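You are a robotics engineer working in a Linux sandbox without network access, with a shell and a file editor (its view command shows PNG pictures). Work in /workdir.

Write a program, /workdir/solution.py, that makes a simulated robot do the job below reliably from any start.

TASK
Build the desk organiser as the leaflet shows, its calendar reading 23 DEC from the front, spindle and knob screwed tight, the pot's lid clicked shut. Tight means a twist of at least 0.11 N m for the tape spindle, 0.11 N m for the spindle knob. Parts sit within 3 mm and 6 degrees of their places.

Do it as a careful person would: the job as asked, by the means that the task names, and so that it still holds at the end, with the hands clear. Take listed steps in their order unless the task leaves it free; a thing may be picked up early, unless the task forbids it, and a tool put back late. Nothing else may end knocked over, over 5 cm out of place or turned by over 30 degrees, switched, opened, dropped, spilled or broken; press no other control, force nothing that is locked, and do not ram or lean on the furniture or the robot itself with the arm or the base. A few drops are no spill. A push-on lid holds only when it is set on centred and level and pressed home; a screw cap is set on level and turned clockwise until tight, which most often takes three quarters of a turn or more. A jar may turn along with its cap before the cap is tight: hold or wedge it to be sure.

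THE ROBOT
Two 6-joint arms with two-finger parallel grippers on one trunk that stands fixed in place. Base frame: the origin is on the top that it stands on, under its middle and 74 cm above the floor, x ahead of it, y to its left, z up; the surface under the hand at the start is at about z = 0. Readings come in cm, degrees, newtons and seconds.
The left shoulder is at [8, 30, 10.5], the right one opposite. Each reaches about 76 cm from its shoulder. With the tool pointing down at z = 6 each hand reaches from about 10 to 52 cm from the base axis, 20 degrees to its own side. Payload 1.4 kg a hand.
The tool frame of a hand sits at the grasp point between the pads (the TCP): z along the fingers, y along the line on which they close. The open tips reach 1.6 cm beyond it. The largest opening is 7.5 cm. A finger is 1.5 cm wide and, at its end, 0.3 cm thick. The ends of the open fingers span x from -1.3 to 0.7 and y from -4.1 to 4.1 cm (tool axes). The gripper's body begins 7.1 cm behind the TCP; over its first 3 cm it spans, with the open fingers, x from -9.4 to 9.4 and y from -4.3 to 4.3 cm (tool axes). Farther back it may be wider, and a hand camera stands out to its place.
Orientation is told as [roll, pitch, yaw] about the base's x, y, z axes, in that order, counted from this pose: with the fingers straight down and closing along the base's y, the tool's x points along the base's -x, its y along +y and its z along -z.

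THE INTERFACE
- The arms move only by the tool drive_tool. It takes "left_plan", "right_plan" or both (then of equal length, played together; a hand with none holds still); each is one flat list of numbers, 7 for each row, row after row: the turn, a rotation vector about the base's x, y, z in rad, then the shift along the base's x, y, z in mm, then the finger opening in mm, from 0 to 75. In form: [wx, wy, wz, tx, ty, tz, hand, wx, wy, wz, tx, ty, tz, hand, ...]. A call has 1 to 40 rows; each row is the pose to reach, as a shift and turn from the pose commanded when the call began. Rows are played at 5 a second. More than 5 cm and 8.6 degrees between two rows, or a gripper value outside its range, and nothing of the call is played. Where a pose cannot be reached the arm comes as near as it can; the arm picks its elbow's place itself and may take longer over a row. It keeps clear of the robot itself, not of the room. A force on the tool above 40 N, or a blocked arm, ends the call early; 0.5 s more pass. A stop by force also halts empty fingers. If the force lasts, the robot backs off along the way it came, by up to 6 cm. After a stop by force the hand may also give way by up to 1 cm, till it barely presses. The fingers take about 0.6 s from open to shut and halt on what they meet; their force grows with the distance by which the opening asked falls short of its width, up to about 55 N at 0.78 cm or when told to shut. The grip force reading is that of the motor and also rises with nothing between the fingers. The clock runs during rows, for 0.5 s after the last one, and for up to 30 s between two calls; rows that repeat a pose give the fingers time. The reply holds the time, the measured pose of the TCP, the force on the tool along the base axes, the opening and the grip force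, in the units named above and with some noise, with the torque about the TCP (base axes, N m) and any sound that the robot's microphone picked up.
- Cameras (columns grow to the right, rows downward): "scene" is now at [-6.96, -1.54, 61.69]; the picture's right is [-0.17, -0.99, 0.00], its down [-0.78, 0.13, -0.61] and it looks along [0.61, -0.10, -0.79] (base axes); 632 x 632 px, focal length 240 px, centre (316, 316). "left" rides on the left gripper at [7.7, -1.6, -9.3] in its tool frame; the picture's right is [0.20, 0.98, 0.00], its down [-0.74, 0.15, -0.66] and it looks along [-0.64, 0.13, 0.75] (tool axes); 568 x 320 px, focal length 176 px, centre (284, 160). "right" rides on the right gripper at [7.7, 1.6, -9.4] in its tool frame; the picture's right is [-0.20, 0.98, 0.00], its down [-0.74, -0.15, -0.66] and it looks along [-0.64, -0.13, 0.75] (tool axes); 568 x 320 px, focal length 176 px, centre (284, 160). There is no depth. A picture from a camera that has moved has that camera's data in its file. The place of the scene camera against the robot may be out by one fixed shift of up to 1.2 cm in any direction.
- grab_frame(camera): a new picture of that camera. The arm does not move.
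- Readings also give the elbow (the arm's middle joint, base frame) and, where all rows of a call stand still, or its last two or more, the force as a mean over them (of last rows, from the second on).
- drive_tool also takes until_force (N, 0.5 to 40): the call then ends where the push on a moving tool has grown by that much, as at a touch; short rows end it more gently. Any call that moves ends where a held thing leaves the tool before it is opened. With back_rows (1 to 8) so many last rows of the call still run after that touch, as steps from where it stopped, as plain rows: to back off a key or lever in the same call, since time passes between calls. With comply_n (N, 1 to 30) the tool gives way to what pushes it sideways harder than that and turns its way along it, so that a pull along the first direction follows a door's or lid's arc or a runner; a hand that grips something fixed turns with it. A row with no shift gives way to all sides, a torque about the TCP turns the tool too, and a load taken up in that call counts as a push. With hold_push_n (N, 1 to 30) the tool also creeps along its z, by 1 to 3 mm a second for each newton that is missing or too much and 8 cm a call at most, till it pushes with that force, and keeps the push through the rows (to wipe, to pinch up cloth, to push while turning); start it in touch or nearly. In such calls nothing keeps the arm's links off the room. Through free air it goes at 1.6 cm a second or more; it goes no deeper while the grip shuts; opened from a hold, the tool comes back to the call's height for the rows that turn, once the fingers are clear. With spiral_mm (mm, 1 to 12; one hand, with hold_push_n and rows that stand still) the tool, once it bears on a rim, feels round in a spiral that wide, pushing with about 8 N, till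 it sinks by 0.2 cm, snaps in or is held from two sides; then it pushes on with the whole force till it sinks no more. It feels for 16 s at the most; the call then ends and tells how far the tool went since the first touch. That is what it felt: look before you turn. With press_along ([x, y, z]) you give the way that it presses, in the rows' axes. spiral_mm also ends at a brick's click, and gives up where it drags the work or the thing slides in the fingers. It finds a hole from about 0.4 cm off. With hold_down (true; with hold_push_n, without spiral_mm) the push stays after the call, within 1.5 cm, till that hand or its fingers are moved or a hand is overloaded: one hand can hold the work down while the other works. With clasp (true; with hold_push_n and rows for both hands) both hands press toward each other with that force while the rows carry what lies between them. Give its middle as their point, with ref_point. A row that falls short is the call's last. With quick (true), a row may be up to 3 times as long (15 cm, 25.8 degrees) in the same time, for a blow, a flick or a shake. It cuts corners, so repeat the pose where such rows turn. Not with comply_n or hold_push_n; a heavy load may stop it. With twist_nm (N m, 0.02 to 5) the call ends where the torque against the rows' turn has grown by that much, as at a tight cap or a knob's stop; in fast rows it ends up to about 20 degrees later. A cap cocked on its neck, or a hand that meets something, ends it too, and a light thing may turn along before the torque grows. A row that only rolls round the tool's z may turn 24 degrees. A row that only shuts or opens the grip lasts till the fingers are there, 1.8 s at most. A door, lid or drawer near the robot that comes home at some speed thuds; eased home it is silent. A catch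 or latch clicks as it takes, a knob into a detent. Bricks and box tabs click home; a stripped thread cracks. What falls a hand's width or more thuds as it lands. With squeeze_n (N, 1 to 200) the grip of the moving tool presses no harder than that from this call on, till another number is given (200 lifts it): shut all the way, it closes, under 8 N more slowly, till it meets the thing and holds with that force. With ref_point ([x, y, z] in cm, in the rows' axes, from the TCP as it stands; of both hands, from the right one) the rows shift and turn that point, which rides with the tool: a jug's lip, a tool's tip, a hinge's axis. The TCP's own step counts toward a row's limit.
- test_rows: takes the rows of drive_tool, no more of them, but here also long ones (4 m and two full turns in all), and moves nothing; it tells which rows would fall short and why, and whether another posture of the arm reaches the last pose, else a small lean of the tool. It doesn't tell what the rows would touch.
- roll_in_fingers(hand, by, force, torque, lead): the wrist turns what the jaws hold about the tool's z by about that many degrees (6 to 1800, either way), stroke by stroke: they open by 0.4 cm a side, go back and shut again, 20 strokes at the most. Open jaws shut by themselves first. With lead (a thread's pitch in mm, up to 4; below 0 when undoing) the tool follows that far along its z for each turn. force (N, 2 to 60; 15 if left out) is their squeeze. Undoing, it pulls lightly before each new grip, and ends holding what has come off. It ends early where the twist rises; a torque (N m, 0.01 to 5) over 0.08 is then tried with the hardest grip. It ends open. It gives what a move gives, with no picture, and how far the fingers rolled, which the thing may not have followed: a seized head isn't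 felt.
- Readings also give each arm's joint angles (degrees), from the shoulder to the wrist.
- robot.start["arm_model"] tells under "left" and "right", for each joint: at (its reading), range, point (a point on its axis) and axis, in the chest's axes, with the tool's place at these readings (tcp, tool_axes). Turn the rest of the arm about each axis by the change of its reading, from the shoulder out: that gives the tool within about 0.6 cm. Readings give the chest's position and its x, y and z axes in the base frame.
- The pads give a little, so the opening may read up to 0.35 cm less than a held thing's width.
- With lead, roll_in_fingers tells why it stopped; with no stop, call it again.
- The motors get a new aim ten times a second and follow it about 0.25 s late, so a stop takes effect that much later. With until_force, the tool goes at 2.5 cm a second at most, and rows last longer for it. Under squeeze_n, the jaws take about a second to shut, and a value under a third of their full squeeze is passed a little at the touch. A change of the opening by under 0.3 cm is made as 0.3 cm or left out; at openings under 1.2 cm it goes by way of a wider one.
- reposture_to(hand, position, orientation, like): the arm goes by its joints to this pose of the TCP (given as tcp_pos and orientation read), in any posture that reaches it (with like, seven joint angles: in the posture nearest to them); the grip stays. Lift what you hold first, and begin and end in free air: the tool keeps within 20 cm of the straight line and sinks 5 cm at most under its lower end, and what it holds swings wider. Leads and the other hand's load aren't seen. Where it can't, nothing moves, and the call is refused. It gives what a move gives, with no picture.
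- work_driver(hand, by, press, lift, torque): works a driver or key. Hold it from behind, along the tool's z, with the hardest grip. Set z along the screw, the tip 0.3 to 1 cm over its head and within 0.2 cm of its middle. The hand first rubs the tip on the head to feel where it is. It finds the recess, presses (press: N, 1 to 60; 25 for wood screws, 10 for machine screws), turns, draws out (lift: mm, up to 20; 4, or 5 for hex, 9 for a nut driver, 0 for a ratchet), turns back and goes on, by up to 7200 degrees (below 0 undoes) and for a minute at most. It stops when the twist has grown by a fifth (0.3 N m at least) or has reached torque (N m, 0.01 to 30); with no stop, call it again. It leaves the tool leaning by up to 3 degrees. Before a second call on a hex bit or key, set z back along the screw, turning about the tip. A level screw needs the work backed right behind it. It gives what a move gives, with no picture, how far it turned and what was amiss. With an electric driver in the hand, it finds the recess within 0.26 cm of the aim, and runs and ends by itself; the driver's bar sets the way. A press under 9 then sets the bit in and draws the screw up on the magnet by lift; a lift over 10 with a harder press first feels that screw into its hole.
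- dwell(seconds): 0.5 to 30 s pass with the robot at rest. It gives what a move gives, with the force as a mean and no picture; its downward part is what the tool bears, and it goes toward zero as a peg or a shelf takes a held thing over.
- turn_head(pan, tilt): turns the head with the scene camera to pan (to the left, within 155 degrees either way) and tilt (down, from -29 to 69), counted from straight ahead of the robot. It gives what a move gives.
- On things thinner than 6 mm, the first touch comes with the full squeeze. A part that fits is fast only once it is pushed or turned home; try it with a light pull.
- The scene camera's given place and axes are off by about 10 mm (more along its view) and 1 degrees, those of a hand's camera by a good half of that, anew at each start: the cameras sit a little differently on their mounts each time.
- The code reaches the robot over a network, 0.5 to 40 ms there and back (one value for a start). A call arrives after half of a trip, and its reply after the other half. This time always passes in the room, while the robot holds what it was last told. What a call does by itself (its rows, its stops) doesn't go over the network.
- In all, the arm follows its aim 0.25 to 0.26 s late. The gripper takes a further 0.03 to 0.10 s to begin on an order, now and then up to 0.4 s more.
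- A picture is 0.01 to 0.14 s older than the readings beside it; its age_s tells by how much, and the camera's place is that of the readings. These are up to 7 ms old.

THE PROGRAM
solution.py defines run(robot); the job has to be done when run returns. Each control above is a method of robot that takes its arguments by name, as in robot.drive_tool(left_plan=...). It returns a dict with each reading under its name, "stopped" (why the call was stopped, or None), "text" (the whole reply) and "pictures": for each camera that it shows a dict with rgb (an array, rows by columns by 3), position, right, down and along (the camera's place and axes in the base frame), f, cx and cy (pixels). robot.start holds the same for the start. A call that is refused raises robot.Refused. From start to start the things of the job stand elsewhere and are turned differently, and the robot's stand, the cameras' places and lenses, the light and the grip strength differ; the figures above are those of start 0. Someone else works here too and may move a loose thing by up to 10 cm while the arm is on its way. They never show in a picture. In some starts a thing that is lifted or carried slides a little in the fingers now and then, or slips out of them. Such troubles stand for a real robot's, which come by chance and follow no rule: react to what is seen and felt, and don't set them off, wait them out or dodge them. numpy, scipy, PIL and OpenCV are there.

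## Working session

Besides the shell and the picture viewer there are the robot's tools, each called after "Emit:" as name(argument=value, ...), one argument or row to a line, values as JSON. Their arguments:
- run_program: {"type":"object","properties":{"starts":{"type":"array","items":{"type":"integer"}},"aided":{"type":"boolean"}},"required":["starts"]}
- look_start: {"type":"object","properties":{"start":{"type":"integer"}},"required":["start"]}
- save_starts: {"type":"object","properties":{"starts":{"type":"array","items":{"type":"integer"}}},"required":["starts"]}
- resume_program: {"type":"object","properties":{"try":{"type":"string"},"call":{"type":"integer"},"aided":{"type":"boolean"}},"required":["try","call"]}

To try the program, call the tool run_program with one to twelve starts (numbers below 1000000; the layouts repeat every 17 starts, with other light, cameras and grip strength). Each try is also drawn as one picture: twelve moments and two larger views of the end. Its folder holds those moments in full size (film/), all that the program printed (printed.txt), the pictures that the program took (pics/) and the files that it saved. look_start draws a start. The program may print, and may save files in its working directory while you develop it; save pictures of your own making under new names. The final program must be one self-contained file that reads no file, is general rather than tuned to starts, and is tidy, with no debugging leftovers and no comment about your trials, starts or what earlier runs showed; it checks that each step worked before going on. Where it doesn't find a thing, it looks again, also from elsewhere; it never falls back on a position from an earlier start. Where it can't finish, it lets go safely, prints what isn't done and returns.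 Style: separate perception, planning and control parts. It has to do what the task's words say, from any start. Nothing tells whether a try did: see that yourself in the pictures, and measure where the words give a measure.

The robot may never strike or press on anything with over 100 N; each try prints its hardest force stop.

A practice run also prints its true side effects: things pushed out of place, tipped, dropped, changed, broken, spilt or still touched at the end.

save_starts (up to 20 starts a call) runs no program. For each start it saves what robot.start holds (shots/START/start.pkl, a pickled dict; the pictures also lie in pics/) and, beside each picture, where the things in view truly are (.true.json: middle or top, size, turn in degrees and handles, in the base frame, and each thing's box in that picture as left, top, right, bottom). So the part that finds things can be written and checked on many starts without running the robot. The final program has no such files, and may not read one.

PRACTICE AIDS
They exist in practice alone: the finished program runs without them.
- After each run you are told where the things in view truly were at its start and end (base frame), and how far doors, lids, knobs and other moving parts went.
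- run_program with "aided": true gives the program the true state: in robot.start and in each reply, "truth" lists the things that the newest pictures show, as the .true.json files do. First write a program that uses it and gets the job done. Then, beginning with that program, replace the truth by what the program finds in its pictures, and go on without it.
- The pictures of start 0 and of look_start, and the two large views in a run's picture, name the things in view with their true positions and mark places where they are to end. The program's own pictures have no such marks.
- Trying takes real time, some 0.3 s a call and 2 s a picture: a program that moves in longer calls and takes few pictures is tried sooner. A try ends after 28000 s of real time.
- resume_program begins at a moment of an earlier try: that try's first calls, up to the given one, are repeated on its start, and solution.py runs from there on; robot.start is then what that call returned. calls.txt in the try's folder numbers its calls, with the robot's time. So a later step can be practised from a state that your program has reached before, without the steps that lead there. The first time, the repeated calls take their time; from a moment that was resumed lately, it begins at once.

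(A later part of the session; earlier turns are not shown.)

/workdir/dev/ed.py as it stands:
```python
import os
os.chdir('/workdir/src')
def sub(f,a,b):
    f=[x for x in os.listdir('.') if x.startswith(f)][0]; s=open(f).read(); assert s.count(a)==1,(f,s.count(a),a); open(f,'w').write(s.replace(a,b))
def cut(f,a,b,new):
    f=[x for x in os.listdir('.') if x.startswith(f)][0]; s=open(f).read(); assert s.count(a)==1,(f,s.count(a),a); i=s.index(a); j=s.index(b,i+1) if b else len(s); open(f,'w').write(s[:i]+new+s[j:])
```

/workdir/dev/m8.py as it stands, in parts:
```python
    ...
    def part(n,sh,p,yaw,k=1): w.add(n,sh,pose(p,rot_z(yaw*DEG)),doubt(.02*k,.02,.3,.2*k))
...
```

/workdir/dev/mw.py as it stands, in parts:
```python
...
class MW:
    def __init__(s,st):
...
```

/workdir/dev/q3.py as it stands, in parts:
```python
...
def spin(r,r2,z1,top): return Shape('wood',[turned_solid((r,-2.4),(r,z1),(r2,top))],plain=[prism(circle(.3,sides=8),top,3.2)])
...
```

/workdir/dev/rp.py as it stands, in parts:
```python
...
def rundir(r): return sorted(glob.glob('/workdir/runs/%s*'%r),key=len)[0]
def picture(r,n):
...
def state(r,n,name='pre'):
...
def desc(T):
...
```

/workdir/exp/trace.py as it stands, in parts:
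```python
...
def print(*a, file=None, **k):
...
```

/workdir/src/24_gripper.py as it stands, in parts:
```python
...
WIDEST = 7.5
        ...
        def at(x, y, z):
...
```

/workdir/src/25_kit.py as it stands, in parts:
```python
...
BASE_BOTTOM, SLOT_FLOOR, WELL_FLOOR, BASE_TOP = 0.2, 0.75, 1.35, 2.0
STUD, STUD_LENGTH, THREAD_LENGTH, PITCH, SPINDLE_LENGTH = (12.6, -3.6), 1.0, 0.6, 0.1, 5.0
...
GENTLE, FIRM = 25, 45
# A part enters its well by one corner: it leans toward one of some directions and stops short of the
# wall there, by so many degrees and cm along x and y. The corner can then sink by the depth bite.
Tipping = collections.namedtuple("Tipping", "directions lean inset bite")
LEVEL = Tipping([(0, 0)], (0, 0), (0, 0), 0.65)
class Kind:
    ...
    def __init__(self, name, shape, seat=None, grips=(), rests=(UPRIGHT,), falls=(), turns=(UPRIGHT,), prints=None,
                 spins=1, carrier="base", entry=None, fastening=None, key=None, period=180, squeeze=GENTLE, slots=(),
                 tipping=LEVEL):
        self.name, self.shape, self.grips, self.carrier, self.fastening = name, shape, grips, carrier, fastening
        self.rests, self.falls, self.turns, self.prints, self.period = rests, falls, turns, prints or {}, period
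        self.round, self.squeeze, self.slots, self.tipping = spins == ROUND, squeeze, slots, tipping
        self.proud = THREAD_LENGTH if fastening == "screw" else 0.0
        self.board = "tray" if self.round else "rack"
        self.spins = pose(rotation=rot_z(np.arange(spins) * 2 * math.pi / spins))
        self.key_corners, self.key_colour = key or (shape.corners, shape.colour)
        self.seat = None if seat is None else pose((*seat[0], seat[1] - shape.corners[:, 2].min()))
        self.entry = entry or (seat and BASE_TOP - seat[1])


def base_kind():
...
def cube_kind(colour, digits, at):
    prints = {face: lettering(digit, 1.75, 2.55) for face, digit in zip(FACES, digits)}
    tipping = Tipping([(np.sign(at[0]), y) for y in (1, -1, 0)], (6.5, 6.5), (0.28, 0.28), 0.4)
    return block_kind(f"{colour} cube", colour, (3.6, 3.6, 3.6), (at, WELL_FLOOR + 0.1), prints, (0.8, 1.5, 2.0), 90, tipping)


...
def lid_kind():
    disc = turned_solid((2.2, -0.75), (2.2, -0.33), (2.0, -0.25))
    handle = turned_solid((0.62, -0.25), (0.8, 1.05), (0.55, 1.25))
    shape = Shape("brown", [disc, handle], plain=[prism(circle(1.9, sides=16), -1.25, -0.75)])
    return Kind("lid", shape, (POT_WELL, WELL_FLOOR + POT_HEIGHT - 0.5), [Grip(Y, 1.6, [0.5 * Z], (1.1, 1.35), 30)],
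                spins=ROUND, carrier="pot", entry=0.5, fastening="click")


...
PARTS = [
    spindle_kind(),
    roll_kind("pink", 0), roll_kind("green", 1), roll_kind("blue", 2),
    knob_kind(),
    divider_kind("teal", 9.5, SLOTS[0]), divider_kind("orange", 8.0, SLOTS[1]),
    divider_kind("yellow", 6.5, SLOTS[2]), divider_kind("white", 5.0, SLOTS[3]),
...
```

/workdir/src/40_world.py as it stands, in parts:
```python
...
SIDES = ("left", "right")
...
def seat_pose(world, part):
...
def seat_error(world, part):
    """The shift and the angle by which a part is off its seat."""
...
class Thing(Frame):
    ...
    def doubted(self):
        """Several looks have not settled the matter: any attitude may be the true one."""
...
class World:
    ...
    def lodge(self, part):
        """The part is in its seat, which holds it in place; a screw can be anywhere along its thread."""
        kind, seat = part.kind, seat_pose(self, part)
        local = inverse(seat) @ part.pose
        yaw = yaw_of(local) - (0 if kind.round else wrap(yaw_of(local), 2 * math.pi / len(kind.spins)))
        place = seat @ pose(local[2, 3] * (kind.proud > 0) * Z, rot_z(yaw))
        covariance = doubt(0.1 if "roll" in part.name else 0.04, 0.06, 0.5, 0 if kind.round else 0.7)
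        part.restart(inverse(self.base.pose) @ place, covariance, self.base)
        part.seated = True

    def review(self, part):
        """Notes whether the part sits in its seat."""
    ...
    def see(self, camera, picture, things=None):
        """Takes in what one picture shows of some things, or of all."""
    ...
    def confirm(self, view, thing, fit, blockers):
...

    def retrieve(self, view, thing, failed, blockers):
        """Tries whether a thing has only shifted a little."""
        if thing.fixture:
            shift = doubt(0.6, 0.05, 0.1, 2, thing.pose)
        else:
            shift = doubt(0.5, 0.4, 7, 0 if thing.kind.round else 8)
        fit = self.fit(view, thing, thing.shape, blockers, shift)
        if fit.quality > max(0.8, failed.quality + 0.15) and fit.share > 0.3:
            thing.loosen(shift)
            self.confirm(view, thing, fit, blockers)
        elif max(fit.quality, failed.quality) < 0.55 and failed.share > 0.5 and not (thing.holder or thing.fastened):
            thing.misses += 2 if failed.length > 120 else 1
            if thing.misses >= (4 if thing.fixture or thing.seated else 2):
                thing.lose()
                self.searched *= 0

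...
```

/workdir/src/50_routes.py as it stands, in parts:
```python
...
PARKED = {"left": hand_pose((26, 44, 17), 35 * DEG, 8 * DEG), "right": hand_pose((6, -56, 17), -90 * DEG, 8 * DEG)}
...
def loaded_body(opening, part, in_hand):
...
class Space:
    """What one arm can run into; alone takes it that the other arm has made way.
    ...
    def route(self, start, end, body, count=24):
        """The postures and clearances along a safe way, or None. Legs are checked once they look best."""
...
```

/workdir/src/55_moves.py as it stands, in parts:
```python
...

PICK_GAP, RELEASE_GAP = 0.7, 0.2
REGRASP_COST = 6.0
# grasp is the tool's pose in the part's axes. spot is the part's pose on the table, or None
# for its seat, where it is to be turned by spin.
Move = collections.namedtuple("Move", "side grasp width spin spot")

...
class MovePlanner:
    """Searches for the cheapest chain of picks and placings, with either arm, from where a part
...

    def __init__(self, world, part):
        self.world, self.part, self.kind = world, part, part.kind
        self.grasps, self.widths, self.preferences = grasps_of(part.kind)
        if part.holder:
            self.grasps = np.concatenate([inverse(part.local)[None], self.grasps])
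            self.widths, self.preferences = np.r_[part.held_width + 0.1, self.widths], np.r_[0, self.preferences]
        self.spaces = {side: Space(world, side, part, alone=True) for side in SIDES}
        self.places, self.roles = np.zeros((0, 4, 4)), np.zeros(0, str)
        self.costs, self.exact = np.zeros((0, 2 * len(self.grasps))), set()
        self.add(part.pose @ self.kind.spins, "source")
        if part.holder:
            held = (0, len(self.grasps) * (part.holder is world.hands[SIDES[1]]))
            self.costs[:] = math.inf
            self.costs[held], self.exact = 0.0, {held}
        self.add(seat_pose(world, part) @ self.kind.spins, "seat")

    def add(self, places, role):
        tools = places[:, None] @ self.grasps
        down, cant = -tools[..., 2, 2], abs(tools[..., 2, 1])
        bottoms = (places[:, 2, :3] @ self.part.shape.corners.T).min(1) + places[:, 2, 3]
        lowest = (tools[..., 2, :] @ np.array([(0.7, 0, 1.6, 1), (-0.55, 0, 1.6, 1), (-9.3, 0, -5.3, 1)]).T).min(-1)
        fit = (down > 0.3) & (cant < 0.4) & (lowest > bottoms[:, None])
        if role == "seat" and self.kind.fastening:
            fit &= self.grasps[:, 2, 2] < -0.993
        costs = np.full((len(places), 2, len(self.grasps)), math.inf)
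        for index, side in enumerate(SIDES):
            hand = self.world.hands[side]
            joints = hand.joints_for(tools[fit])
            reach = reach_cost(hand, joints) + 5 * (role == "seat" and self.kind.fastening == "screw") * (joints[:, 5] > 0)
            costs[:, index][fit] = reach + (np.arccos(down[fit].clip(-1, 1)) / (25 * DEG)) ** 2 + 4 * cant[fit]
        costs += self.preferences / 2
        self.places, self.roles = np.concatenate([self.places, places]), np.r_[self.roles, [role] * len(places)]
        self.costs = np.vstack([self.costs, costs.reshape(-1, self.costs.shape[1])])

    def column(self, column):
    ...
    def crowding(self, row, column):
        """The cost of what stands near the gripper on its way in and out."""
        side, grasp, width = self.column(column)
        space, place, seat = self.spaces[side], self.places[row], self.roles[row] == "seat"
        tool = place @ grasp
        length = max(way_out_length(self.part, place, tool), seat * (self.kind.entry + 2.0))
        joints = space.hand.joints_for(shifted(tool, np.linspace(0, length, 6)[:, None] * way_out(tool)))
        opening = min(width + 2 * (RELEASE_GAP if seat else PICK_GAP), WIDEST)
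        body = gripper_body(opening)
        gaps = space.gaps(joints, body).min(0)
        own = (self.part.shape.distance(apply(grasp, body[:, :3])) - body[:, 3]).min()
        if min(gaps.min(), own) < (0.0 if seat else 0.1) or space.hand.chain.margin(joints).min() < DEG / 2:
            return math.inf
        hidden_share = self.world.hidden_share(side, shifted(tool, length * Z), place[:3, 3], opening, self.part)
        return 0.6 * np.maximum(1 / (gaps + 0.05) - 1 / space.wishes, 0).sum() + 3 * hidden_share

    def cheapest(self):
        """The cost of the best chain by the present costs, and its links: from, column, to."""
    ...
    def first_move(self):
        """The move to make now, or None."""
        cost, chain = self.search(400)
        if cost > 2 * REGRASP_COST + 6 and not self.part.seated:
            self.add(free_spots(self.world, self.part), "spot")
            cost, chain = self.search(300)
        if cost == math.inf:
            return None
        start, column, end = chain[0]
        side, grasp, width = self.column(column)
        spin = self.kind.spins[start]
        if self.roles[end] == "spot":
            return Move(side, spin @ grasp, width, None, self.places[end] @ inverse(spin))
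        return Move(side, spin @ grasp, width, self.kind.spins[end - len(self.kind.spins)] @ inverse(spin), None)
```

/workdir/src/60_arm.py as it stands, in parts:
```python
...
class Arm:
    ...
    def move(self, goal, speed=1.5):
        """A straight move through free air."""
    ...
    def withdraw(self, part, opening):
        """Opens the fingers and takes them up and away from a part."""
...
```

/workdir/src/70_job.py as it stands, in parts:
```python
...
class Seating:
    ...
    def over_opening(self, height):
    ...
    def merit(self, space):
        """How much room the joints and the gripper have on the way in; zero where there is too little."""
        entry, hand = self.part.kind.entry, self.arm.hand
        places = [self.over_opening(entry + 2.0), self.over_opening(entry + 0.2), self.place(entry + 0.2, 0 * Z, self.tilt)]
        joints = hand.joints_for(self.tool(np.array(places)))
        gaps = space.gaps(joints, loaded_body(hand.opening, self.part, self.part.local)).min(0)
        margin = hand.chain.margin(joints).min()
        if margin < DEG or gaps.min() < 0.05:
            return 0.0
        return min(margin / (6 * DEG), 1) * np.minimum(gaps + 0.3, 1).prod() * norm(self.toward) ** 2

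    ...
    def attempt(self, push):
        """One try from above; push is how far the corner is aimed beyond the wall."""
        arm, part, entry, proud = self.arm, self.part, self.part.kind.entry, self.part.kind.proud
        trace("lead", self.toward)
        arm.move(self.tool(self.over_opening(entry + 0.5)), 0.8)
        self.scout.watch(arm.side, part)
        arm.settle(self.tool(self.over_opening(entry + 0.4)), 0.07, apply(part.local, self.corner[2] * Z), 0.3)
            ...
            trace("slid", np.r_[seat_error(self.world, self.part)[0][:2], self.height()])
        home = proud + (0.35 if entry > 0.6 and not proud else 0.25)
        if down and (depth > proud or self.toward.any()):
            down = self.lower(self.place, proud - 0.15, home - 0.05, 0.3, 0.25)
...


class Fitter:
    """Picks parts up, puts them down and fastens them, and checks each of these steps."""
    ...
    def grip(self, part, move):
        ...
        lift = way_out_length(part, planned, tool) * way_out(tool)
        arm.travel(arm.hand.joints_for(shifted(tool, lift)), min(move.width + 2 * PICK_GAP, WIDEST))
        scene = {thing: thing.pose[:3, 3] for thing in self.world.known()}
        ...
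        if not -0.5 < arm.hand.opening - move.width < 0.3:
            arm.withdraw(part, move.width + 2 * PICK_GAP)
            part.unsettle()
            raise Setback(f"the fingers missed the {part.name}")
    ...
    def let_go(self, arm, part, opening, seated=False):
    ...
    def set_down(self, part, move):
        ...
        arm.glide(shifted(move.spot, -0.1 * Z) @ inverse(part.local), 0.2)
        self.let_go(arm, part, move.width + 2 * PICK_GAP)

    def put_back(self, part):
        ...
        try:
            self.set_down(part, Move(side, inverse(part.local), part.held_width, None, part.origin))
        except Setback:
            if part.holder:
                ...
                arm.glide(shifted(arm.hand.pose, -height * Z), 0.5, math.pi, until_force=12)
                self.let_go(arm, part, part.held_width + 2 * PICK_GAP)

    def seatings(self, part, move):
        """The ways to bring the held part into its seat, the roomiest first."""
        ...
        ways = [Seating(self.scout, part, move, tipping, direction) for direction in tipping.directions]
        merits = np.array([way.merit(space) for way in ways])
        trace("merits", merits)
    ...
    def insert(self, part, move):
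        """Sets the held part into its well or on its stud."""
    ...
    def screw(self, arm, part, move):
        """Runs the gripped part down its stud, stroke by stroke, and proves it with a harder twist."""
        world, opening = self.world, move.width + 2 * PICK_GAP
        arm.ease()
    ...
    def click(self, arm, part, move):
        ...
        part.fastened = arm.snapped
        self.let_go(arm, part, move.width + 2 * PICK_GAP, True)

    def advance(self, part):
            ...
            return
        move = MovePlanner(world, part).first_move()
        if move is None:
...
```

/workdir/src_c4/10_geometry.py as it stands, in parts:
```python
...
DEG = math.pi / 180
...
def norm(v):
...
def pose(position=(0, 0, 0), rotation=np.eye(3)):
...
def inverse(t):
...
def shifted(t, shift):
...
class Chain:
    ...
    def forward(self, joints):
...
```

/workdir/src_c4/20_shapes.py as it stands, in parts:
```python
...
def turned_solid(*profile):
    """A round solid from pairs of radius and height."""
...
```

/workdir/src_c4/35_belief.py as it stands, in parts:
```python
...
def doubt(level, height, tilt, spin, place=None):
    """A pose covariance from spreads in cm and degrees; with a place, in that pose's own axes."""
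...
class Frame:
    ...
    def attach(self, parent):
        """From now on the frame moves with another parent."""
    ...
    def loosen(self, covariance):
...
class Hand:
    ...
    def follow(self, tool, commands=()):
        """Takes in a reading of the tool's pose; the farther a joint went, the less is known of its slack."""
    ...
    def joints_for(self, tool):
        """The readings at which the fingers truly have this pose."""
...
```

View /workdir/v/a.png

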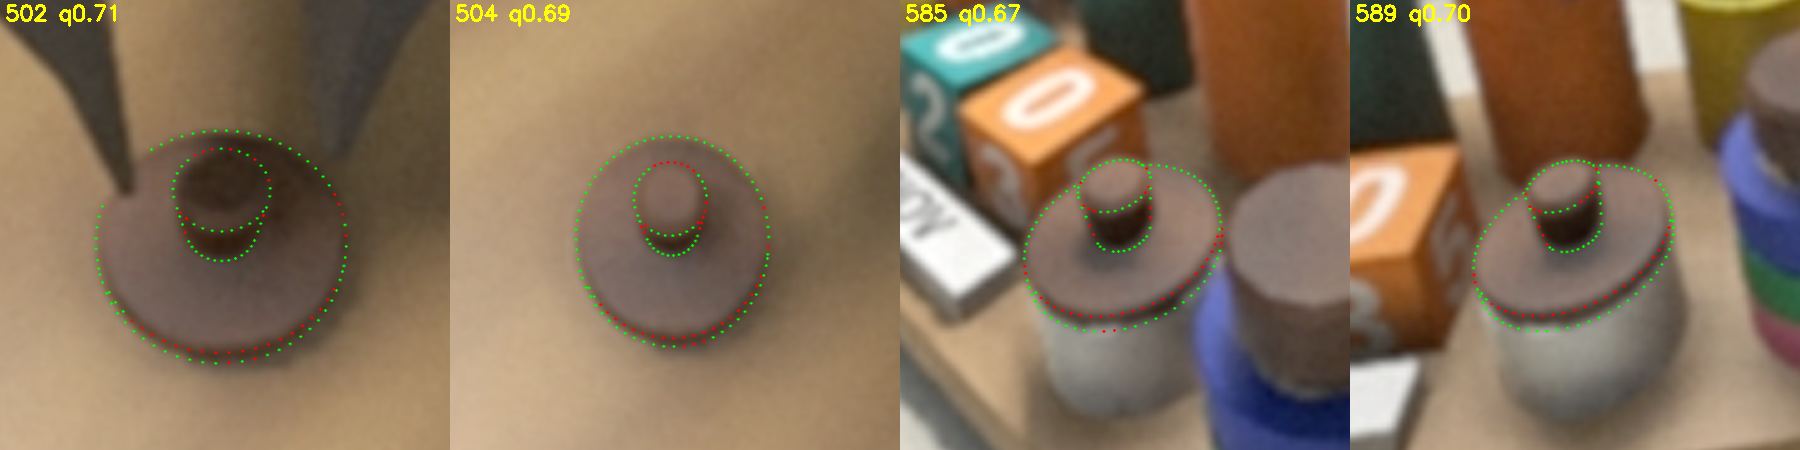

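```bash
cd /workdir/dev && cat > /tmp/e2.py <<'EOF'
import sys; sys.path.insert(0,'/workdir/dev')
from ed import *
sub('25','turned_solid((2.2, -0.75), (2.2, -0.33), (2.0, -0.25))','turned_solid((2.2, -0.75), (2.2, -0.47), (2.12, -0.33), (1.97, -0.25))')
sub('70','''        home = proud + (0.35 if entry > 0.6 and not proud else 0.25)
''','''        home = proud + np.clip(entry - proud - 0.3, 0.25, 0.35)
''')
sub('70',' * np.minimum(gaps + 0.3, 1).prod() * norm(self.toward) ** 2',' * np.minimum(gaps + 0.3, 1).prod()')
sub('70','merits = np.array([way.merit(space) for way in ways])','merits = np.array([way.merit(space) / (1 + rank / 6) for rank, way in enumerate(ways)])')
sub('25','''    tipping = Tipping([(np.sign(at[0]), y) for y in (1, -1, 0)], (6.5, 6.5), (0.28, 0.28), 0.4)''',
'''    out = np.sign(at[0])
    tipping = Tipping([(out, 1), (out, -1), (-out, 1), (-out, -1), (out, 0), (0, 1), (0, -1)], (6.5, 6.5), (0.28, 0.28), 0.4)''')
sub('25','''# A part enters its well by one corner: it leans toward one of some directions and stops short of the
# wall there, by so many degrees and cm along x and y. The corner can then sink by the depth bite.''','''# A part enters its well by one corner: it leans toward one of some directions (the best first) and stops
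# short of the wall there, by so many degrees and cm along x and y. The corner can then sink by the depth bite.''')
EOF
python3 /tmp/e2.py; cat > rt.py <<'EOF'
from rp import *
# rt.py RUN : retrieve decisions on seated things, and quality by kind
run=sys.argv[1]; Q=collections.defaultdict(list)
for f in sorted(glob.glob(rundir(run)+'/pre*.pkl'))[20:]:
    n=int(f[-8:-4]); w=state(run,n); cam,p=picture(run,n); rec=[]; f0=w.fit
    if cam=='scene': continue
    def fit(view,frame,shape,blockers,extra=0.0):
        F=f0(view,frame,shape,blockers,extra)
        if isinstance(frame,Thing):
            if np.ndim(extra)==0:
                rec.append(F)
                if F.length>60 and F.share>.3: Q[frame.name].append(F.quality)
            elif frame.seated and F.quality>max(.8,rec[-1].quality+.15) and F.share>.3:
                print(run,n,frame.name,'q %.2f -> %.2f l%d s%.2f'%(rec[-1].quality,F.quality,F.length,F.share),F.step[:3].round(2),(F.step[3:]/DEG).round(1),'surprise %.1f'%F.surprise)
        return F
    w.fit=fit; w.see(cam,p)
print(run,'; '.join('%s %.2f/%.2f'%(k,*np.percentile(v,[10,50])) for k,v in Q.items()))
EOF
export OMP_NUM_THREADS=1; (python3 rt.py 014_start26 > /tmp/a.txt & python3 rt.py 014_start21 >/tmp/b.txt; python3 rt.py 014_start17 >/tmp/c.txt; wait); cat /tmp/a.txt /tmp/b.txt /tmp/c.txt
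```

```text
014_start26 374 white divider q 0.66 -> 1.00 l124 s0.35 [ 0.36 -0.05 -0.34] [ 0.7  2.8 -0.7] surprise 1.4
014_start26 385 yellow divider q 0.69 -> 0.89 l121 s0.39 [-0.29 -0.7   0.01] [-12.8  -4.8   1.5] surprise 6.2
014_start26 394 yellow divider q 0.59 -> 0.96 l129 s0.62 [-0.25  0.05 -0.39] [ 0.6  2.5 -1.1] surprise 0.8
014_start26 406 white divider q 0.39 -> 0.98 l138 s0.47 [-0.4   0.03  0.33] [-2.8  0.4  0.1] surprise 1.4
014_start26 409 green roll q 0.72 -> 0.87 l118 s0.46 [-0.11  0.01  0.04] [2.1 3.1 0. ] surprise 0.4
014_start26 465 orange cube q 0.65 -> 0.88 l41 s0.48 [-0.    0.09  0.06] [-0.9  2.7 -1.5] surprise 0.3
014_start26 465 knob q 0.61 -> 0.85 l42 s1.00 [-0.03 -0.02 -0.16] [ 3.5  0.9 -0. ] surprise 0.4
014_start26 471 white divider q 0.42 -> 1.00 l107 s0.31 [ 0.36 -0.05 -0.35] [-2.6  2.4  0.6] surprise 1.5
014_start26 500 teal cube q 0.05 -> 0.98 l71 s0.32 [-0.17  0.02  0.22] [-6.5 -0.1 -1.9] surprise 1.3
014_start26 526 green roll q 0.67 -> 0.83 l169 s0.41 [-0.03 -0.02 -0.07] [ 1.  -4.1  0. ] surprise 0.4
014_start26 528 green roll q 0.67 -> 0.91 l174 s0.41 [-0.02 -0.02 -0.03] [ 0.9 -3.4  0. ] surprise 0.3
014_start26 536 white divider q 0.53 -> 0.84 l64 s0.60 [-0.07 -0.03  0.21] [-0.8 -2.  -0.8] surprise 0.4
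014_start26 543 teal divider q 0.47 -> 0.95 l86 s0.41 [ 0.25 -0.08 -0.35] [-0.5 -1.8  0.8] surprise 1.1
014_start26 570 green roll q 0.60 -> 0.86 l161 s0.43 [0.01 0.02 0.1 ] [4.7 2.6 0. ] surprise 0.6
014_start26 589 teal cup q 0.67 -> 0.94 l224 s0.80 [-0.06  0.05 -0.17] [-0.9 -3.7 -0. ] surprise 0.5
014_start26 base 0.88/0.97; leaflet 0.77/0.83; spindle 0.75/0.83; teal cube 0.77/0.92; yellow cup 0.75/0.90; orange divider 0.72/0.91; rack 0.88/0.96; tray 0.79/0.91; pink roll 0.78/0.85; pot 0.73/0.85; lid 0.70/0.81; orange cube 0.84/0.90; teal divider 0.73/0.95; month bar 0.81/0.95; teal cup 0.76/0.90; knob 0.73/0.84; orange cup 0.66/0.85; blue roll 0.74/0.86; green roll 0.52/0.75; yellow divider 0.68/0.93; white divider 0.65/0.95
014_start21 299 yellow divider q 0.58 -> 0.97 l202 s0.43 [ 0.08 -0.2  -0.38] [ 1.6 -0.8  0.9] surprise 1.2
014_start21 319 yellow divider q 0.69 -> 1.00 l171 s0.40 [-0.25  0.24  0.29] [-1.3 -0.1 -5.6] surprise 1.4
014_start21 340 teal divider q 0.52 -> 0.96 l152 s0.34 [-0.01 -0.01 -0.27] [ 1.4 -1.3  1.2] surprise 0.6
014_start21 340 white divider q 0.61 -> 0.97 l165 s0.45 [ 0.04  0.01 -0.36] [ 3.7  3.1 -1.7] surprise 1.3
014_start21 344 green roll q 0.67 -> 0.96 l83 s0.36 [ 0.03 -0.    0.07] [-5.6 -1.1  0. ] surprise 0.7
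014_start21 344 orange divider q 0.60 -> 0.90 l86 s0.42 [0.6  0.15 0.19] [-7.8  6.7  0.3] surprise 3.9
014_start21 351 yellow divider q 0.69 -> 1.00 l141 s0.39 [-0.1   0.08 -0.46] [-1.  -1.7  0.6] surprise 1.5
014_start21 354 orange divider q 0.06 -> 0.93 l98 s0.48 [ 0.16 -0.05 -0.5 ] [ 0.7 -3.8 -0.8] surprise 1.8
014_start21 362 teal divider q 0.65 -> 0.99 l196 s0.43 [-0.55  0.08  0.27] [-1.7  1.4 -3.4] surprise 2.0
014_start21 370 white divider q 0.66 -> 0.98 l143 s0.62 [0.38 0.13 0.22] [-2.8 -3.7  0.8] surprise 1.4
014_start21 378 orange divider q 0.35 -> 0.97 l31 s0.33 [-0.42  0.01 -0.08] [-0.1  3.8 -0.6] surprise 0.7
014_start21 392 orange divider q 0.49 -> 0.92 l49 s0.39 [-0.32  0.1   0.12] [ 0.7 -0.8  0.4] surprise 0.5
014_start21 399 orange divider q 0.70 -> 0.90 l28 s0.32 [-0.02  0.03 -0.07] [ 0.4 -5.8 -0.1] surprise 0.6
014_start21 411 yellow divider q 0.36 -> 1.00 l134 s0.32 [-0.13 -0.19  0.05] [3.3 0.1 0.8] surprise 0.5
014_start21 434 orange divider q 0.44 -> 0.83 l135 s0.49 [ 0.01 -0.02 -0.14] [ 5.1 -4.5  4.2] surprise 1.3
014_start21 449 teal cube q 0.54 -> 1.00 l157 s0.69 [-0.16  0.01  0.12] [-8.8 -0.7 -0.6] surprise 1.8
014_start21 449 yellow divider q 0.67 -> 0.99 l170 s0.61 [ 0.13 -0.17 -0.08] [-1.7  1.9 -1.8] surprise 0.4
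014_start21 575 lid q 0.65 -> 0.82 l259 s0.86 [-0.01 -0.01  0.04] [1.7 0.3 0. ] surprise 0.1
014_start21 586 orange cube q 0.72 -> 0.93 l143 s0.63 [ 0.04  0.01 -0.04] [-2.1 -0.3  0.2] surprise 0.1
014_start21 base 0.93/0.97; leaflet 0.79/0.86; spindle 0.88/0.91; pot 0.85/0.93; teal cube 0.79/0.95; tray 0.94/0.98; green roll 0.73/0.86; knob 0.81/0.92; lid 0.78/0.89; orange cup 0.86/0.94; pink roll 0.83/0.95; rack 0.95/0.98; blue roll 0.79/0.94; teal cup 0.89/0.94; yellow cup 0.90/0.93; teal divider 0.74/0.96; orange divider 0.76/0.96; orange cube 0.89/0.94; month bar 0.91/0.98; yellow divider 0.75/0.97; white divider 0.87/0.98
014_start17 172 green roll q 0.54 -> 0.86 l131 s0.38 [-0.09 -0.06 -0.  ] [ 2.3 -2.3 -0. ] surprise 0.3
014_start17 368 teal divider q 0.68 -> 0.84 l419 s0.76 [ 0.21 -0.01 -0.07] [-0.3 -0.8  0.6] surprise 0.2
014_start17 400 green roll q 0.61 -> 0.92 l72 s0.46 [-0.   -0.02 -0.04] [-4.6  5.2 -0. ] surprise 1.0
014_start17 437 white divider q 0.67 -> 1.00 l114 s0.30 [-0.29 -0.08 -0.29] [ 0.9 -1.8  0.4] surprise 1.0
014_start17 468 white divider q 0.54 -> 1.00 l144 s0.87 [-0.07  0.08  0.15] [-0.6  4.2 -0.4] surprise 0.6
014_start17 476 orange divider q 0.71 -> 0.87 l160 s0.30 [-0.   -0.13 -0.23] [-3.2 -1.5  1.9] surprise 0.7
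014_start17 494 green roll q 0.71 -> 0.87 l154 s0.45 [0.1  0.06 0.1 ] [ 6.6 -4.  -0. ] surprise 1.3
014_start17 519 pink roll q 0.72 -> 0.90 l125 s0.42 [-0.02  0.04  0.12] [-4.2 -0.5 -0. ] surprise 0.5
014_start17 539 teal divider q 0.69 -> 0.99 l100 s0.50 [ 0.01  0.09 -0.31] [ 1.3 -2.8  0.6] surprise 0.8
014_start17 599 lid q 0.54 -> 0.86 l174 s0.65 [0.06 0.08 0.18] [-0.7  1.3 -0. ] surprise 0.3
014_start17 base 0.90/0.98; tray 0.93/0.98; spindle 0.84/0.91; pink roll 0.86/0.93; green roll 0.75/0.87; blue roll 0.83/0.95; knob 0.78/0.92; teal cube 0.86/0.95; pot 0.84/0.95; lid 0.81/0.91; teal cup 0.86/0.97; orange cup 0.92/0.99; yellow cup 0.85/0.93; leaflet 0.74/0.85; rack 0.94/0.98; orange divider 0.92/0.96; orange cube 0.81/0.95; teal divider 0.84/0.96; white divider 0.89/0.98; yellow divider 0.86/0.97; month bar 0.82/0.93
```

```bash
cd /workdir/dev && cat > /tmp/e3.py <<'EOF'
import sys; sys.path.insert(0,'/workdir/dev')
from ed import *
cut('40','    def retrieve','        elif max(fit.quality','''    def retrieve(self, view, thing, failed, blockers):
        """Tries whether a thing has only shifted a little. A part that is done is not readily doubted."""
        if thing.done and (thing.kind.threaded or failed.quality > 0.6):
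            return
        if thing.fixture:
            shift = doubt(0.6, 0.05, 0.1, 2, thing.pose)
        else:
            shift = doubt(0.5, 0.4, 7, 0 if thing.kind.round else 8)
        fit = self.fit(view, thing, thing.shape, blockers, shift)
        sunk = thing.seated and not thing.kind.proud and seat_error(self, thing)[0][2] + fit.step[2] < -0.12
        if fit.quality > max(0.8, failed.quality + 0.15) and fit.share > 0.3 and not sunk:
            thing.loosen(shift)
            self.confirm(view, thing, fit, blockers)
''')
sub('40','0.1 if "roll" in part.name else 0.04','0.1 if kind.threaded else 0.04')
sub('25','''        self.entry = entry or (seat and BASE_TOP - seat[1])
''','''        self.entry = entry or (seat and BASE_TOP - seat[1])
        self.threaded = bool(seat) and seat[0] == STUD and not fastening
''')
sub('55','PICK_GAP, RELEASE_GAP = 0.7, 0.2','PICK_GAP, TIGHT_GAP, RELEASE_GAP = 0.7, 0.35, 0.2')
sub('55','''# grasp is the tool's pose in the part's axes. spot is the part's pose on the table, or None
# for its seat, where it is to be turned by spin.
Move = collections.namedtuple("Move", "side grasp width spin spot")''','''# grasp is the tool's pose in the part's axes, and opening that of the fingers round the part's width.
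# spot is the part's pose on the table, or None for its seat, where it is to be turned by spin.
Move = collections.namedtuple("Move", "side grasp width opening spin spot")''')
sub('55','''    def __init__(self, world, part):
        self.world, self.part, self.kind = world, part, part.kind''','''    def __init__(self, world, part, gap):
        self.world, self.part, self.kind, self.gap = world, part, part.kind, gap''')
sub('55','(RELEASE_GAP if seat else PICK_GAP)','(RELEASE_GAP if seat else self.gap)')
sub('55','''        spin = self.kind.spins[start]
''','''        spin, opening = self.kind.spins[start], min(width + 2 * self.gap, WIDEST)
''')
sub('55','return Move(side, spin @ grasp, width, None, self','return Move(side, spin @ grasp, width, opening, None, self')
sub('55','''        return Move(side, spin @ grasp, width, self.kind.spins[end - len(self.kind.spins)] @ inverse(spin), None)''',
'''        return Move(side, spin @ grasp, width, opening, self.kind.spins[end - len(self.kind.spins)] @ inverse(spin), None)


def plan_move(world, part):
    """The next move for a part, or None; where there is little room the fingers open less widely."""
    return MovePlanner(world, part, PICK_GAP).first_move() or MovePlanner(world, part, TIGHT_GAP).first_move()''')
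sub('70','MovePlanner(world, part).first_move()','plan_move(world, part)')
sub('70','min(move.width + 2 * PICK_GAP, WIDEST))','move.opening)')
sub('70','''            arm.withdraw(part, move.width + 2 * PICK_GAP)
''','''            arm.withdraw(part, move.opening)
''')
sub('70','''0.2)
        self.let_go(arm, part, move.width + 2 * PICK_GAP)''','''0.2)
        self.let_go(arm, part, move.opening)''')
sub('70','''        try:
            self.set_down(part, Move(side, inverse(part.local), part.held_width, None, part.origin))''','''        move = Move(side, inverse(part.local), part.held_width, part.held_width + 2 * PICK_GAP, None, part.origin)
        try:
            self.set_down(part, move)''')
sub('70','self.let_go(arm, part, part.held_width + 2 * PICK_GAP)','self.let_go(arm, part, move.opening)')
sub('70','world, opening = self.world, move.width + 2 * PICK_GAP','world, opening = self.world, move.opening')
sub('70','self.let_go(arm, part, move.width + 2 * PICK_GAP, True)','self.let_go(arm, part, move.opening, True)')
EOF
python3 /tmp/e3.py; cat mw.py | head -40; ls ../shots | tr '\n' ' '; for d in ../runs/01[0-4]*; do echo -n "$(basename $d):$(ls $d/snap*.pkl 2>/dev/null| head -1 | xargs -r basename) "; done
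```

```text
# small measuring world
from lib import *
FLOOR=doubt(.012,.03,.05,.05)
class MW:
    def __init__(s,st):
        s.b=Belief(); s.h={}; s.c={}; s.M={}; s.bodies={}; s.white={}
        for k in('left','right'):
            T=read_pose(st,k); s.h[k]=Hand(s.b,Chain(st['arm_model'][k]['point'][0]),T); s.M[k]=inverse(T)@cam_pose(st['pictures'][k])
            s.c[k]=Frame(s.b,s.M[k],doubt(.6,.6,.5,.5),s.h[k])
        s.c['scene']=Frame(s.b,cam_pose(st['pictures']['scene']),doubt(.8,1.2,1,1))
    def add(s,n,shape,T,cov):
        f=Frame(s.b,T,cov); f.shape=shape; s.bodies[n]=f; return f
    def fit(s,v,shape,frame,bl,use=True):
        c=s.c[v.camera]; Zp,H=relation(c,frame); F=Fit(v,shape,Zp,s.b.spread(H)+FLOOR,c.pose[2,:3],bl)
        if use and F.quality>.55:
            K=np.linalg.inv(np.eye(6)+F.information@FLOOR); s.b.absorb(H,K@F.information,K@F.wish)
        return F
    def look(s,k,p,opening=None,names=None,use=True):
        v=View(k,p,s.white.get(k)); s.white[k]=v.white; fits={}; c=s.c[k]
        if k!='scene':
            h=s.h[k]; h.follow(h.chain.solve(cam_pose(p)@inverse(s.M[k]))); h.opening=opening
            if opening>5 and use: fits['fingers']=s.fit(v,finger_shape(opening),h,[])
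        for n in names or s.bodies:
            f=s.bodies[n]; ic=inverse(c.pose)
            bl=[(so,ic@h.pose@T,.15) for h in s.h.values() for so,T in gripper_solids(h.opening)]
            bl+=[(so,ic@o.pose,.02) for m,o in s.bodies.items() if m!=n for so in o.shape.solids]
            fits[n]=s.fit(v,f.shape,f,bl,use)
        return v,fits
    def ray(s,k,v,uv):
        C=s.c[k].pose; return C[:3,3],unit(C[:3,:3]@np.r_[(np.array(uv)-v.centre)/v.focal,1])
def draw(a,k,v,C,shape,T,col=(255,0,255)):
    P=apply(inverse(C)@T,shape.edges[:,:3]); 
    for x,y in v.project(P[P[:,2]>1]): 
        if abs(x)+abs(y)<4000: cv2.circle(a,(int((x+.5)*k*4),int((y+.5)*k*4)),3,col,-1,cv2.LINE_AA,2)
0 1 10 11 12 13 14 15 16 2 3 4 5 6 7 8 9 010_start0: 010_start1: 010_start2: 010_start3: 011_start16:snap0024.pkl 011_start2:snap0037.pkl 011_start5:snap0024.pkl 011_start7:snap0030.pkl 012_start0:snap0022.pkl 012_start1:snap0022.pkl 012_start16:snap0018.pkl 012_start3:snap0032.pkl 012_start4:snap0026.pkl 012_start9:snap0015.pkl 013_start0:snap0030.pkl 013_start1:snap0022.pkl 013_start10:snap0020.pkl 013_start6:snap0027.pkl 013_start8:snap0022.pkl 013_start9:snap0058.pkl 014_start17:snap0028.pkl 014_start18:snap0016.pkl 014_start20:snap0020.pkl 014_start21:snap0030.pkl 014_start22:snap0018.pkl 014_start26:snap0028.pkl 
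```

```bash
cd /workdir/dev && cat > p3.py <<'EOF'
from rp import *
# p3.py RUN... : plans the whole job offline from a run's first snapshot
def plan_all(run,only=None):
    n=int(sorted(glob.glob(rundir(run)+'/snap*.pkl'))[0][-8:-4]); w=state(run,n,'snap'); out=[]
    for s in SIDES: w.hands[s].follow(w.hands[s].chain.forward(w.hands[s].joints_for(PARKED[s])))
    scout=types.SimpleNamespace(world=w,arms={s:types.SimpleNamespace(hand=h,chain=h.chain) for s,h in w.hands.items()}); fitter=Fitter(w,scout)
    for k in PARTS:
        t=w.things[k.name]
        if not t.known: print(run,k.name,'unknown'); continue
        t.attach(None); line=''; t0=time.time()
        for i in range(4 if not only or any(o in k.name for o in only) else 0):
            m=plan_move(w,t)
            if m is None: line+=' NO PLAN '+str(t.pose[:3,3].round(1)); break
            dest=m.spot if m.spot is not None else seat_pose(w,t)@m.spin
            h=w.hands[m.side]; a=t.pose@m.grasp; b=dest@m.grasp; S=Space(w,m.side,t,True); S.blind=False
            lean=lambda T: round(math.acos(min(1,-T[2,2]))/DEG)
            line+=' %s%d>%d%s'%(m.side[0],lean(a),lean(b),'(tight)'*(m.opening<min(m.width+1,7.4)))
            goal=shifted(dest,2*Z)
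            if m.spot is None:
                t.parent=h; t.local=inverse(m.grasp); h.opening=m.width; ways=fitter.seatings(t,m); h.opening=WIDEST; goal=ways[0].over_opening(k.entry+2); t.parent=None
                if k.tipping is not LEVEL: line+=' '+''.join('(%.0f,%.0f)'%tuple(x.toward[:2]) for x in ways[:1])+'x%d'%len(ways)
            r=S.route(h.joints_for(shifted(a,2.5*Z)),h.joints_for(goal@m.grasp),loaded_body(m.width,t,inverse(m.grasp)))
            if r is None: line+=' NO ROUTE'
            t.local=dest
            if m.spot is None: break
        if line and (k.tipping is not LEVEL or 'NO' in line or 'tight' in line or i): out.append(k.name+line+(' %ds'%(time.time()-t0))*(time.time()-t0>4))
        t.local=seat_pose(w,t); w.review(t); t.fastened=True
    print(run,'; '.join(out),flush=True)
if __name__=='__main__':
    for r in sys.argv[1:]: plan_all(r)
EOF
export OMP_NUM_THREADS=1; (python3 p3.py 012_start0 012_start1 011_start2 012_start3 012_start4 011_start5 > /tmp/a.txt 2>&1 & python3 p3.py 013_start6 011_start7 013_start8 013_start9 013_start10 012_start16 >/tmp/b.txt 2>&1; wait); cat /tmp/a.txt /tmp/b.txt
```

```text
Traceback (most recent call last):
  File "/workdir/dev/p3.py", line 30, in <module>
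    for r in sys.argv[1:]: plan_all(r)
                           ~~~~~~~~^^^
  File "/workdir/dev/p3.py", line 17, in plan_all
    line+=' %s%d>%d%s'%(m.side[0],lean(a),lean(b),'(tight)'*(m.opening<min(m.width+1,7.4)))
                                                  ~~~~~~~~~^^~~~~~~~~~~~~~~~~~~~~~~~~~~~~~
TypeError: can't multiply sequence by non-int of type 'numpy.bool'
Traceback (most recent call last):
  File "/workdir/dev/p3.py", line 30, in <module>
    for r in sys.argv[1:]: plan_all(r)
                           ~~~~~~~~^^^
  File "/workdir/dev/p3.py", line 17, in plan_all
    line+=' %s%d>%d%s'%(m.side[0],lean(a),lean(b),'(tight)'*(m.opening<min(m.width+1,7.4)))
                                                  ~~~~~~~~~^^~~~~~~~~~~~~~~~~~~~~~~~~~~~~~
TypeError: can't multiply sequence by non-int of type 'numpy.bool'
```

```bash
cd /workdir/dev && sed -i "s/'(tight)'\*(m.opening<min(m.width+1,7.4))/'(tight)'*bool(m.opening<min(m.width+1,7.4))/" p3.py; grep -n "\] \* \|\* (.*[<>=].*)" ../src/*.py | grep -v "np\.\|DEG" | cut -c1-170; export OMP_NUM_THREADS=1; (python3 p3.py 012_start0 012_start1 011_start2 012_start3 012_start4 011_start5 > /tmp/a.txt 2>&1 & python3 p3.py 013_start6 011_start7 013_start8 013_start9 013_start10 012_start16 >/tmp/b.txt 2>&1; wait); cat /tmp/a.txt /tmp/b.txt
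```

```text
../src/30_vision.py:57:            fit = ramp(spread + 3 * (spread == 180) - abs(wrap(h - hue, 360)), 6)
../src/30_vision.py:152:        pull = pull @ place[:3, :3] * self.view.focal
../src/30_vision.py:159:        line = view.project(apply(place, self.local))[:, None] + offsets[:, None] * self.normal[:, None]
../src/30_vision.py:160:        along = (self.normal[:, ::-1] * [1, -1])[:, None]
../src/30_vision.py:247:            self.wish = right[:6] - normal[6, :6] * right[6] / stiffness
../src/35_belief.py:135:        return self.errors[:6] + self.errors[6:12] * load + self.errors[12:18]
../src/40_world.py:30:        seat = shifted(seat, (carrier.pose - seat_pose(world, carrier))[:3, 3] * [1, 1, 0])
../src/40_world.py:187:        place = seat @ pose(local[2, 3] * (kind.proud > 0) * Z, rot_z(yaw))
../src/50_routes.py:123:                costs[a, b] = lengths[a, b] * (1 + dislikes.mean()) + 1 if (gaps >= needed(joints)).all() else math.inf
../src/50_routes.py:149:    spots = target * [1, 1, 0] - backs[:, None] * (rot_z(yaws) @ X) + 15.5 * Z
../src/55_moves.py:29:    return unit(Z - tool[:3, 1] * tool[2, 1])
../src/55_moves.py:44:    joints = hand.joints_for(seat @ pose(heights[:, None] * Z, spins) @ grasp)
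../src/55_moves.py:110:            reach = reach_cost(hand, joints) + 5 * (role == "seat" and self.kind.fastening == "screw") * (joints[:, 5] > 0)
../src/60_arm.py:50:        rows, lead, last = [self.command] * int(pause), self.lead(), self.hand.joints
../src/60_arm.py:135:        self.play(self.hand.joints_for(shifted(goal, swings[:, None] * sweep + drifts[:, None] * drift)), 0.25)
../src/70_job.py:107:        along = self.tilt @ Z * [1, 1, 0] * max(height - self.part.kind.entry - 0.5, 0)
../src/70_job.py:148:        arm.settle(self.tool(self.over_opening(entry + 0.4)), 0.07, apply(part.local, self.corner[2] * Z), 0.3)
012_start0 teal divider l15>15 (-1,0)x1; orange divider l7>7 (-1,0)x1; yellow divider l6>7 (-1,0)x1; white divider l8>7 (1,0)x2; teal cube r15>15 (-1,-1)x3; orange cube l0>0 r0>0 (1,1)x3; month bar l15>15 (-1,-1)x2; pot r0>0 (1,0)x3; teal cup r0>0 (1,0)x3; orange cup r7>8 (1,0)x3; yellow cup r0>0 (1,0)x3
012_start1 teal divider l14>15 (-1,0)x1; orange divider l7>8 (-1,0)x1; yellow divider l7>8 (-1,0)x1; white divider l2>0 (-1,0)x1; teal cube r45>45 (-1,-1)x3; orange cube l0>0 r0>0 (1,1)x3; month bar l15>15 (1,-1)x3; pot r0>0 (1,0)x3; teal cup r45>45 (1,0)x3; orange cup r0>0 (1,0)x3; yellow cup r12>8 (1,0)x3
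011_start2 teal divider l15>15 (-1,0)x1; orange divider l7>8 (-1,0)x1; yellow divider l1>0 (-1,0)x1; white divider l4>0 (-1,0)x2; teal cube l0>0 (-1,-1)x3; orange cube l0>0 r0>0 (1,1)x3 4s; month bar l16>15 (1,-1)x3; pot r0>0 (1,0)x3; teal cup r1>0 (1,0)x3; orange cup r0>0 (1,0)x3; yellow cup r1>0 (1,0)x3
012_start3 teal divider l15>15 (-1,0)x1; orange divider l7>8 (-1,0)x1; yellow divider l1>0 (-1,0)x1; white divider l3>0 (-1,0)x1; teal cube NO PLAN [47.1 20.8  1.8] 40s; orange cube l0>0 r0>0 (1,1)x3 5s; month bar l15>15 (1,-1)x3; pot r1>0 (1,0)x3; teal cup r45>45 (1,0)x3; orange cup r0>0 (1,0)x3; yellow cup r0>0 (1,0)x3
012_start4 teal divider l22>23 (-1,0)x2; orange divider l15>15 (-1,0)x1; yellow divider l7>8 (-1,0)x1; white divider l7>8 (-1,0)x2; teal cube NO PLAN [45.5 12.7  1.8] 38s; orange cube l0>0 r0>0 (1,1)x3; month bar l14>15 (-1,-1)x3; pot r0>0 (1,0)x3; teal cup r0>0 (1,0)x3; orange cup r0>0 (1,0)x3; yellow cup r1>0 (1,0)x3
011_start5 teal divider l15>15 (-1,0)x1; orange divider l15>15 (-1,0)x2; yellow divider l8>8 (-1,0)x1; white divider l2>0 (-1,0)x1; teal cube l8>8 (-1,1)x3; orange cube l0>0 r0>0 (1,1)x3 4s; month bar l15>15 (-1,-1)x2; pot r0>0 (1,0)x3; teal cup r0>0 (1,0)x3; orange cup r6>8 (1,0)x3; yellow cup r3>0 (1,0)x3
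013_start6 teal divider l15>15 (-1,0)x1; orange divider l15>15 (-1,0)x2; yellow divider l7>7 (-1,0)x1; white divider l0>0 (-1,0)x1; teal cube l15>15 (-1,1)x3; orange cube l0>0 r0>0 (1,1)x3; month bar l15>15 (-1,-1)x2; pot r0>0 (1,0)x3; teal cup r0>0 (1,0)x3; orange cup r15>30 (1,0)x3; yellow cup r7>7 (1,0)x3
011_start7 teal divider l15>15 (-1,0)x1; orange divider l7>8 (-1,0)x1; yellow divider l1>0 (-1,0)x1; white divider l2>0 (-1,0)x1; teal cube l8>8 (-1,1)x3; orange cube l0>0 r15>15 (0,1)x3 4s; month bar l7>8 (-1,0)x2; pot r0>0 (1,0)x3; teal cup r1>0 (1,0)x3; orange cup r1>0 (1,0)x3; yellow cup r0>0 (1,0)x3
013_start8 teal divider l15>15 (-1,0)x1; orange divider l7>8 (-1,0)x1; yellow divider l7>8 (-1,0)x1; white divider l0>0 (-1,0)x1; teal cube l14>15 (-1,1)x3; orange cube l0>0 r0>0 (1,1)x3 4s; month bar l15>15 (1,-1)x3; pot r0>0 (1,0)x3; teal cup r15>15 (1,0)x3; orange cup r15>30 (1,0)x3; yellow cup r1>0 (1,0)x3
013_start9 teal divider l15>15 (-1,0)x1; orange divider l15>15 (-1,0)x2; yellow divider l7>7 (-1,0)x1; white divider l0>0 (-1,0)x1; teal cube l14>15 (-1,-1)x3; orange cube l1>0 r15>15 (0,1)x3; month bar l15>15 (1,-1)x3; pot r0>0 (1,0)x3; teal cup r8>8 (1,0)x3; orange cup r0>0 (1,0)x3; yellow cup r0>0 (1,0)x3
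013_start10 teal divider l15>15 (-1,0)x1; orange divider l8>7 (-1,0)x1; yellow divider l7>7 (-1,0)x1; white divider l0>0 (-1,0)x1; teal cube r15>15 (-1,-1)x3; orange cube l0>0 r0>0 (1,1)x3; month bar l15>15 (1,-1)x3; pot r0>0 (1,0)x3; teal cup r0>0 (1,0)x3; orange cup r18>30 (1,0)x3; yellow cup r7>23 (1,0)x3
012_start16 teal divider l23>23 (-1,0)x1; orange divider l15>15 (-1,0)x1; yellow divider l8>8 (-1,0)x1; white divider l5>0 (-1,0)x1; teal cube l15>15 (-1,-1)x3; orange cube l0>0 r15>15 (0,1)x3 4s; month bar l15>15 (1,-1)x3; pot r0>0 (1,0)x3; teal cup r0>0 (1,0)x3; orange cup r0>0 (1,0)x3; yellow cup r5>15 (1,0)x3
```

```bash
cd /workdir/dev && python3 - <<'EOF'
from ed import *
sub('55','(lowest > bottoms[:, None])','(lowest > bottoms[:, None] + 0.15)')
EOF
cat > d3.py <<'EOF'
from rp import *
run,name=sys.argv[1],sys.argv[2]
n=int(sorted(glob.glob(rundir(run)+'/snap*.pkl'))[0][-8:-4]); w=state(run,n,'snap')
for k in PARTS:
    t=w.things[k.name]
    if k.name==name: break
    t.attach(None); t.local=seat_pose(w,t); w.review(t)
P=MovePlanner(w,t,0.7); print('src',np.isfinite(P.costs[P.roles=='source']).sum(),'seat',np.isfinite(P.costs[P.roles=='seat']).sum(), t.pose[:3,3].round(1), t.pose[:3,:3].round(1).tolist(),t.votes.round(1))
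t0=time.time(); m=P.first_move(); print(m and (m.side,desc(t.pose@m.grasp),m.spot is None),time.time()-t0,len(P.exact),len(P.places))
for role in ('source','seat','spot'):
    e=[P.costs[x] for x in P.exact if P.roles[x[0]]==role]; print(role,len(e),np.isfinite(e).sum(), np.round(sorted(e)[:3],1))
c,ch=P.cheapest(); print(c)
for a,col,b in ch: s,g,_=P.column(col); print(s,desc(P.places[a]@g),desc(P.places[b]@g),P.costs[a,col].round(1),P.costs[b,col].round(1),(a,col) in P.exact,(b,col) in P.exact)
EOF
export OMP_NUM_THREADS=1; python3 d3.py 012_start3 "teal cube" & python3 d3.py 012_start4 "teal cube" > /tmp/a.txt; wait; cat /tmp/a.txt
```

```text
src 80 seat 169 [47.1 20.8  1.8] [[-0.6, 0.0, 0.8], [0.8, -0.0, 0.6], [0.0, 1.0, -0.0]] [ 1.3  0.   4.2  3.6  3.4  5.7  0.   3.3  0.4  0.4 12.5  2.7  2.8  5.   2.8  0.4  0.4  0.5  0.2 -0.2  5.3  2.6  1.6  0.7]
None 22.95747423171997 745 1730
source 7 4 [0.1 0.2 0.2]
seat 47 16 [1.  1.  1.1]
spot 691 206 [0.1 0.1 0.1]
27.262660383563976
left [47.  20.7  2.6] lean  7 yaw  35 [43.   7.1  2.6] lean  8 yaw-105 0.2 0.2 True False
right [42.8  6.3  2.2] lean 60 yaw  75 [ 19.4 -17.1   2.5] lean 30 yaw -15 5.8 1.6 False True
left [ 19.1 -16.8   2.6] lean 15 yaw-105 [ 29.5 -12.6   4. ] lean 15 yaw -93 0.5 1.0 True True
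src 124 seat 170 [45.5 12.7  1.8] [[0.0, -0.3, 1.0], [-0.0, -1.0, -0.3], [1.0, -0.0, -0.0]] [ 0.1  0.8  1.4  2.1  2.1  2.7  0.3  2.1  0.3  0.2  2.8  0.1  1.   1.2  0.9 -0.2 -0.2  0.1  0.3  0.1  5.9  0.4  0.2  0.2]
None 21.94135594367981 508 1730
source 24 18 [0.2 0.2 0.3]
seat 29 5 [1.  1.3 1.4]
spot 455 83 [0.1 0.1 0.1]
25.968105372733074
left [45.5 12.8  2.6] lean  7 yaw  72 [13.1 -1.9  2.6] lean  8 yaw  30 0.3 0.2 True False
right [13.3 -2.6  2.2] lean 60 yaw 120 [ 26.7 -17.1   3.9] lean 30 yaw -89 6.1 7.4 False True
```

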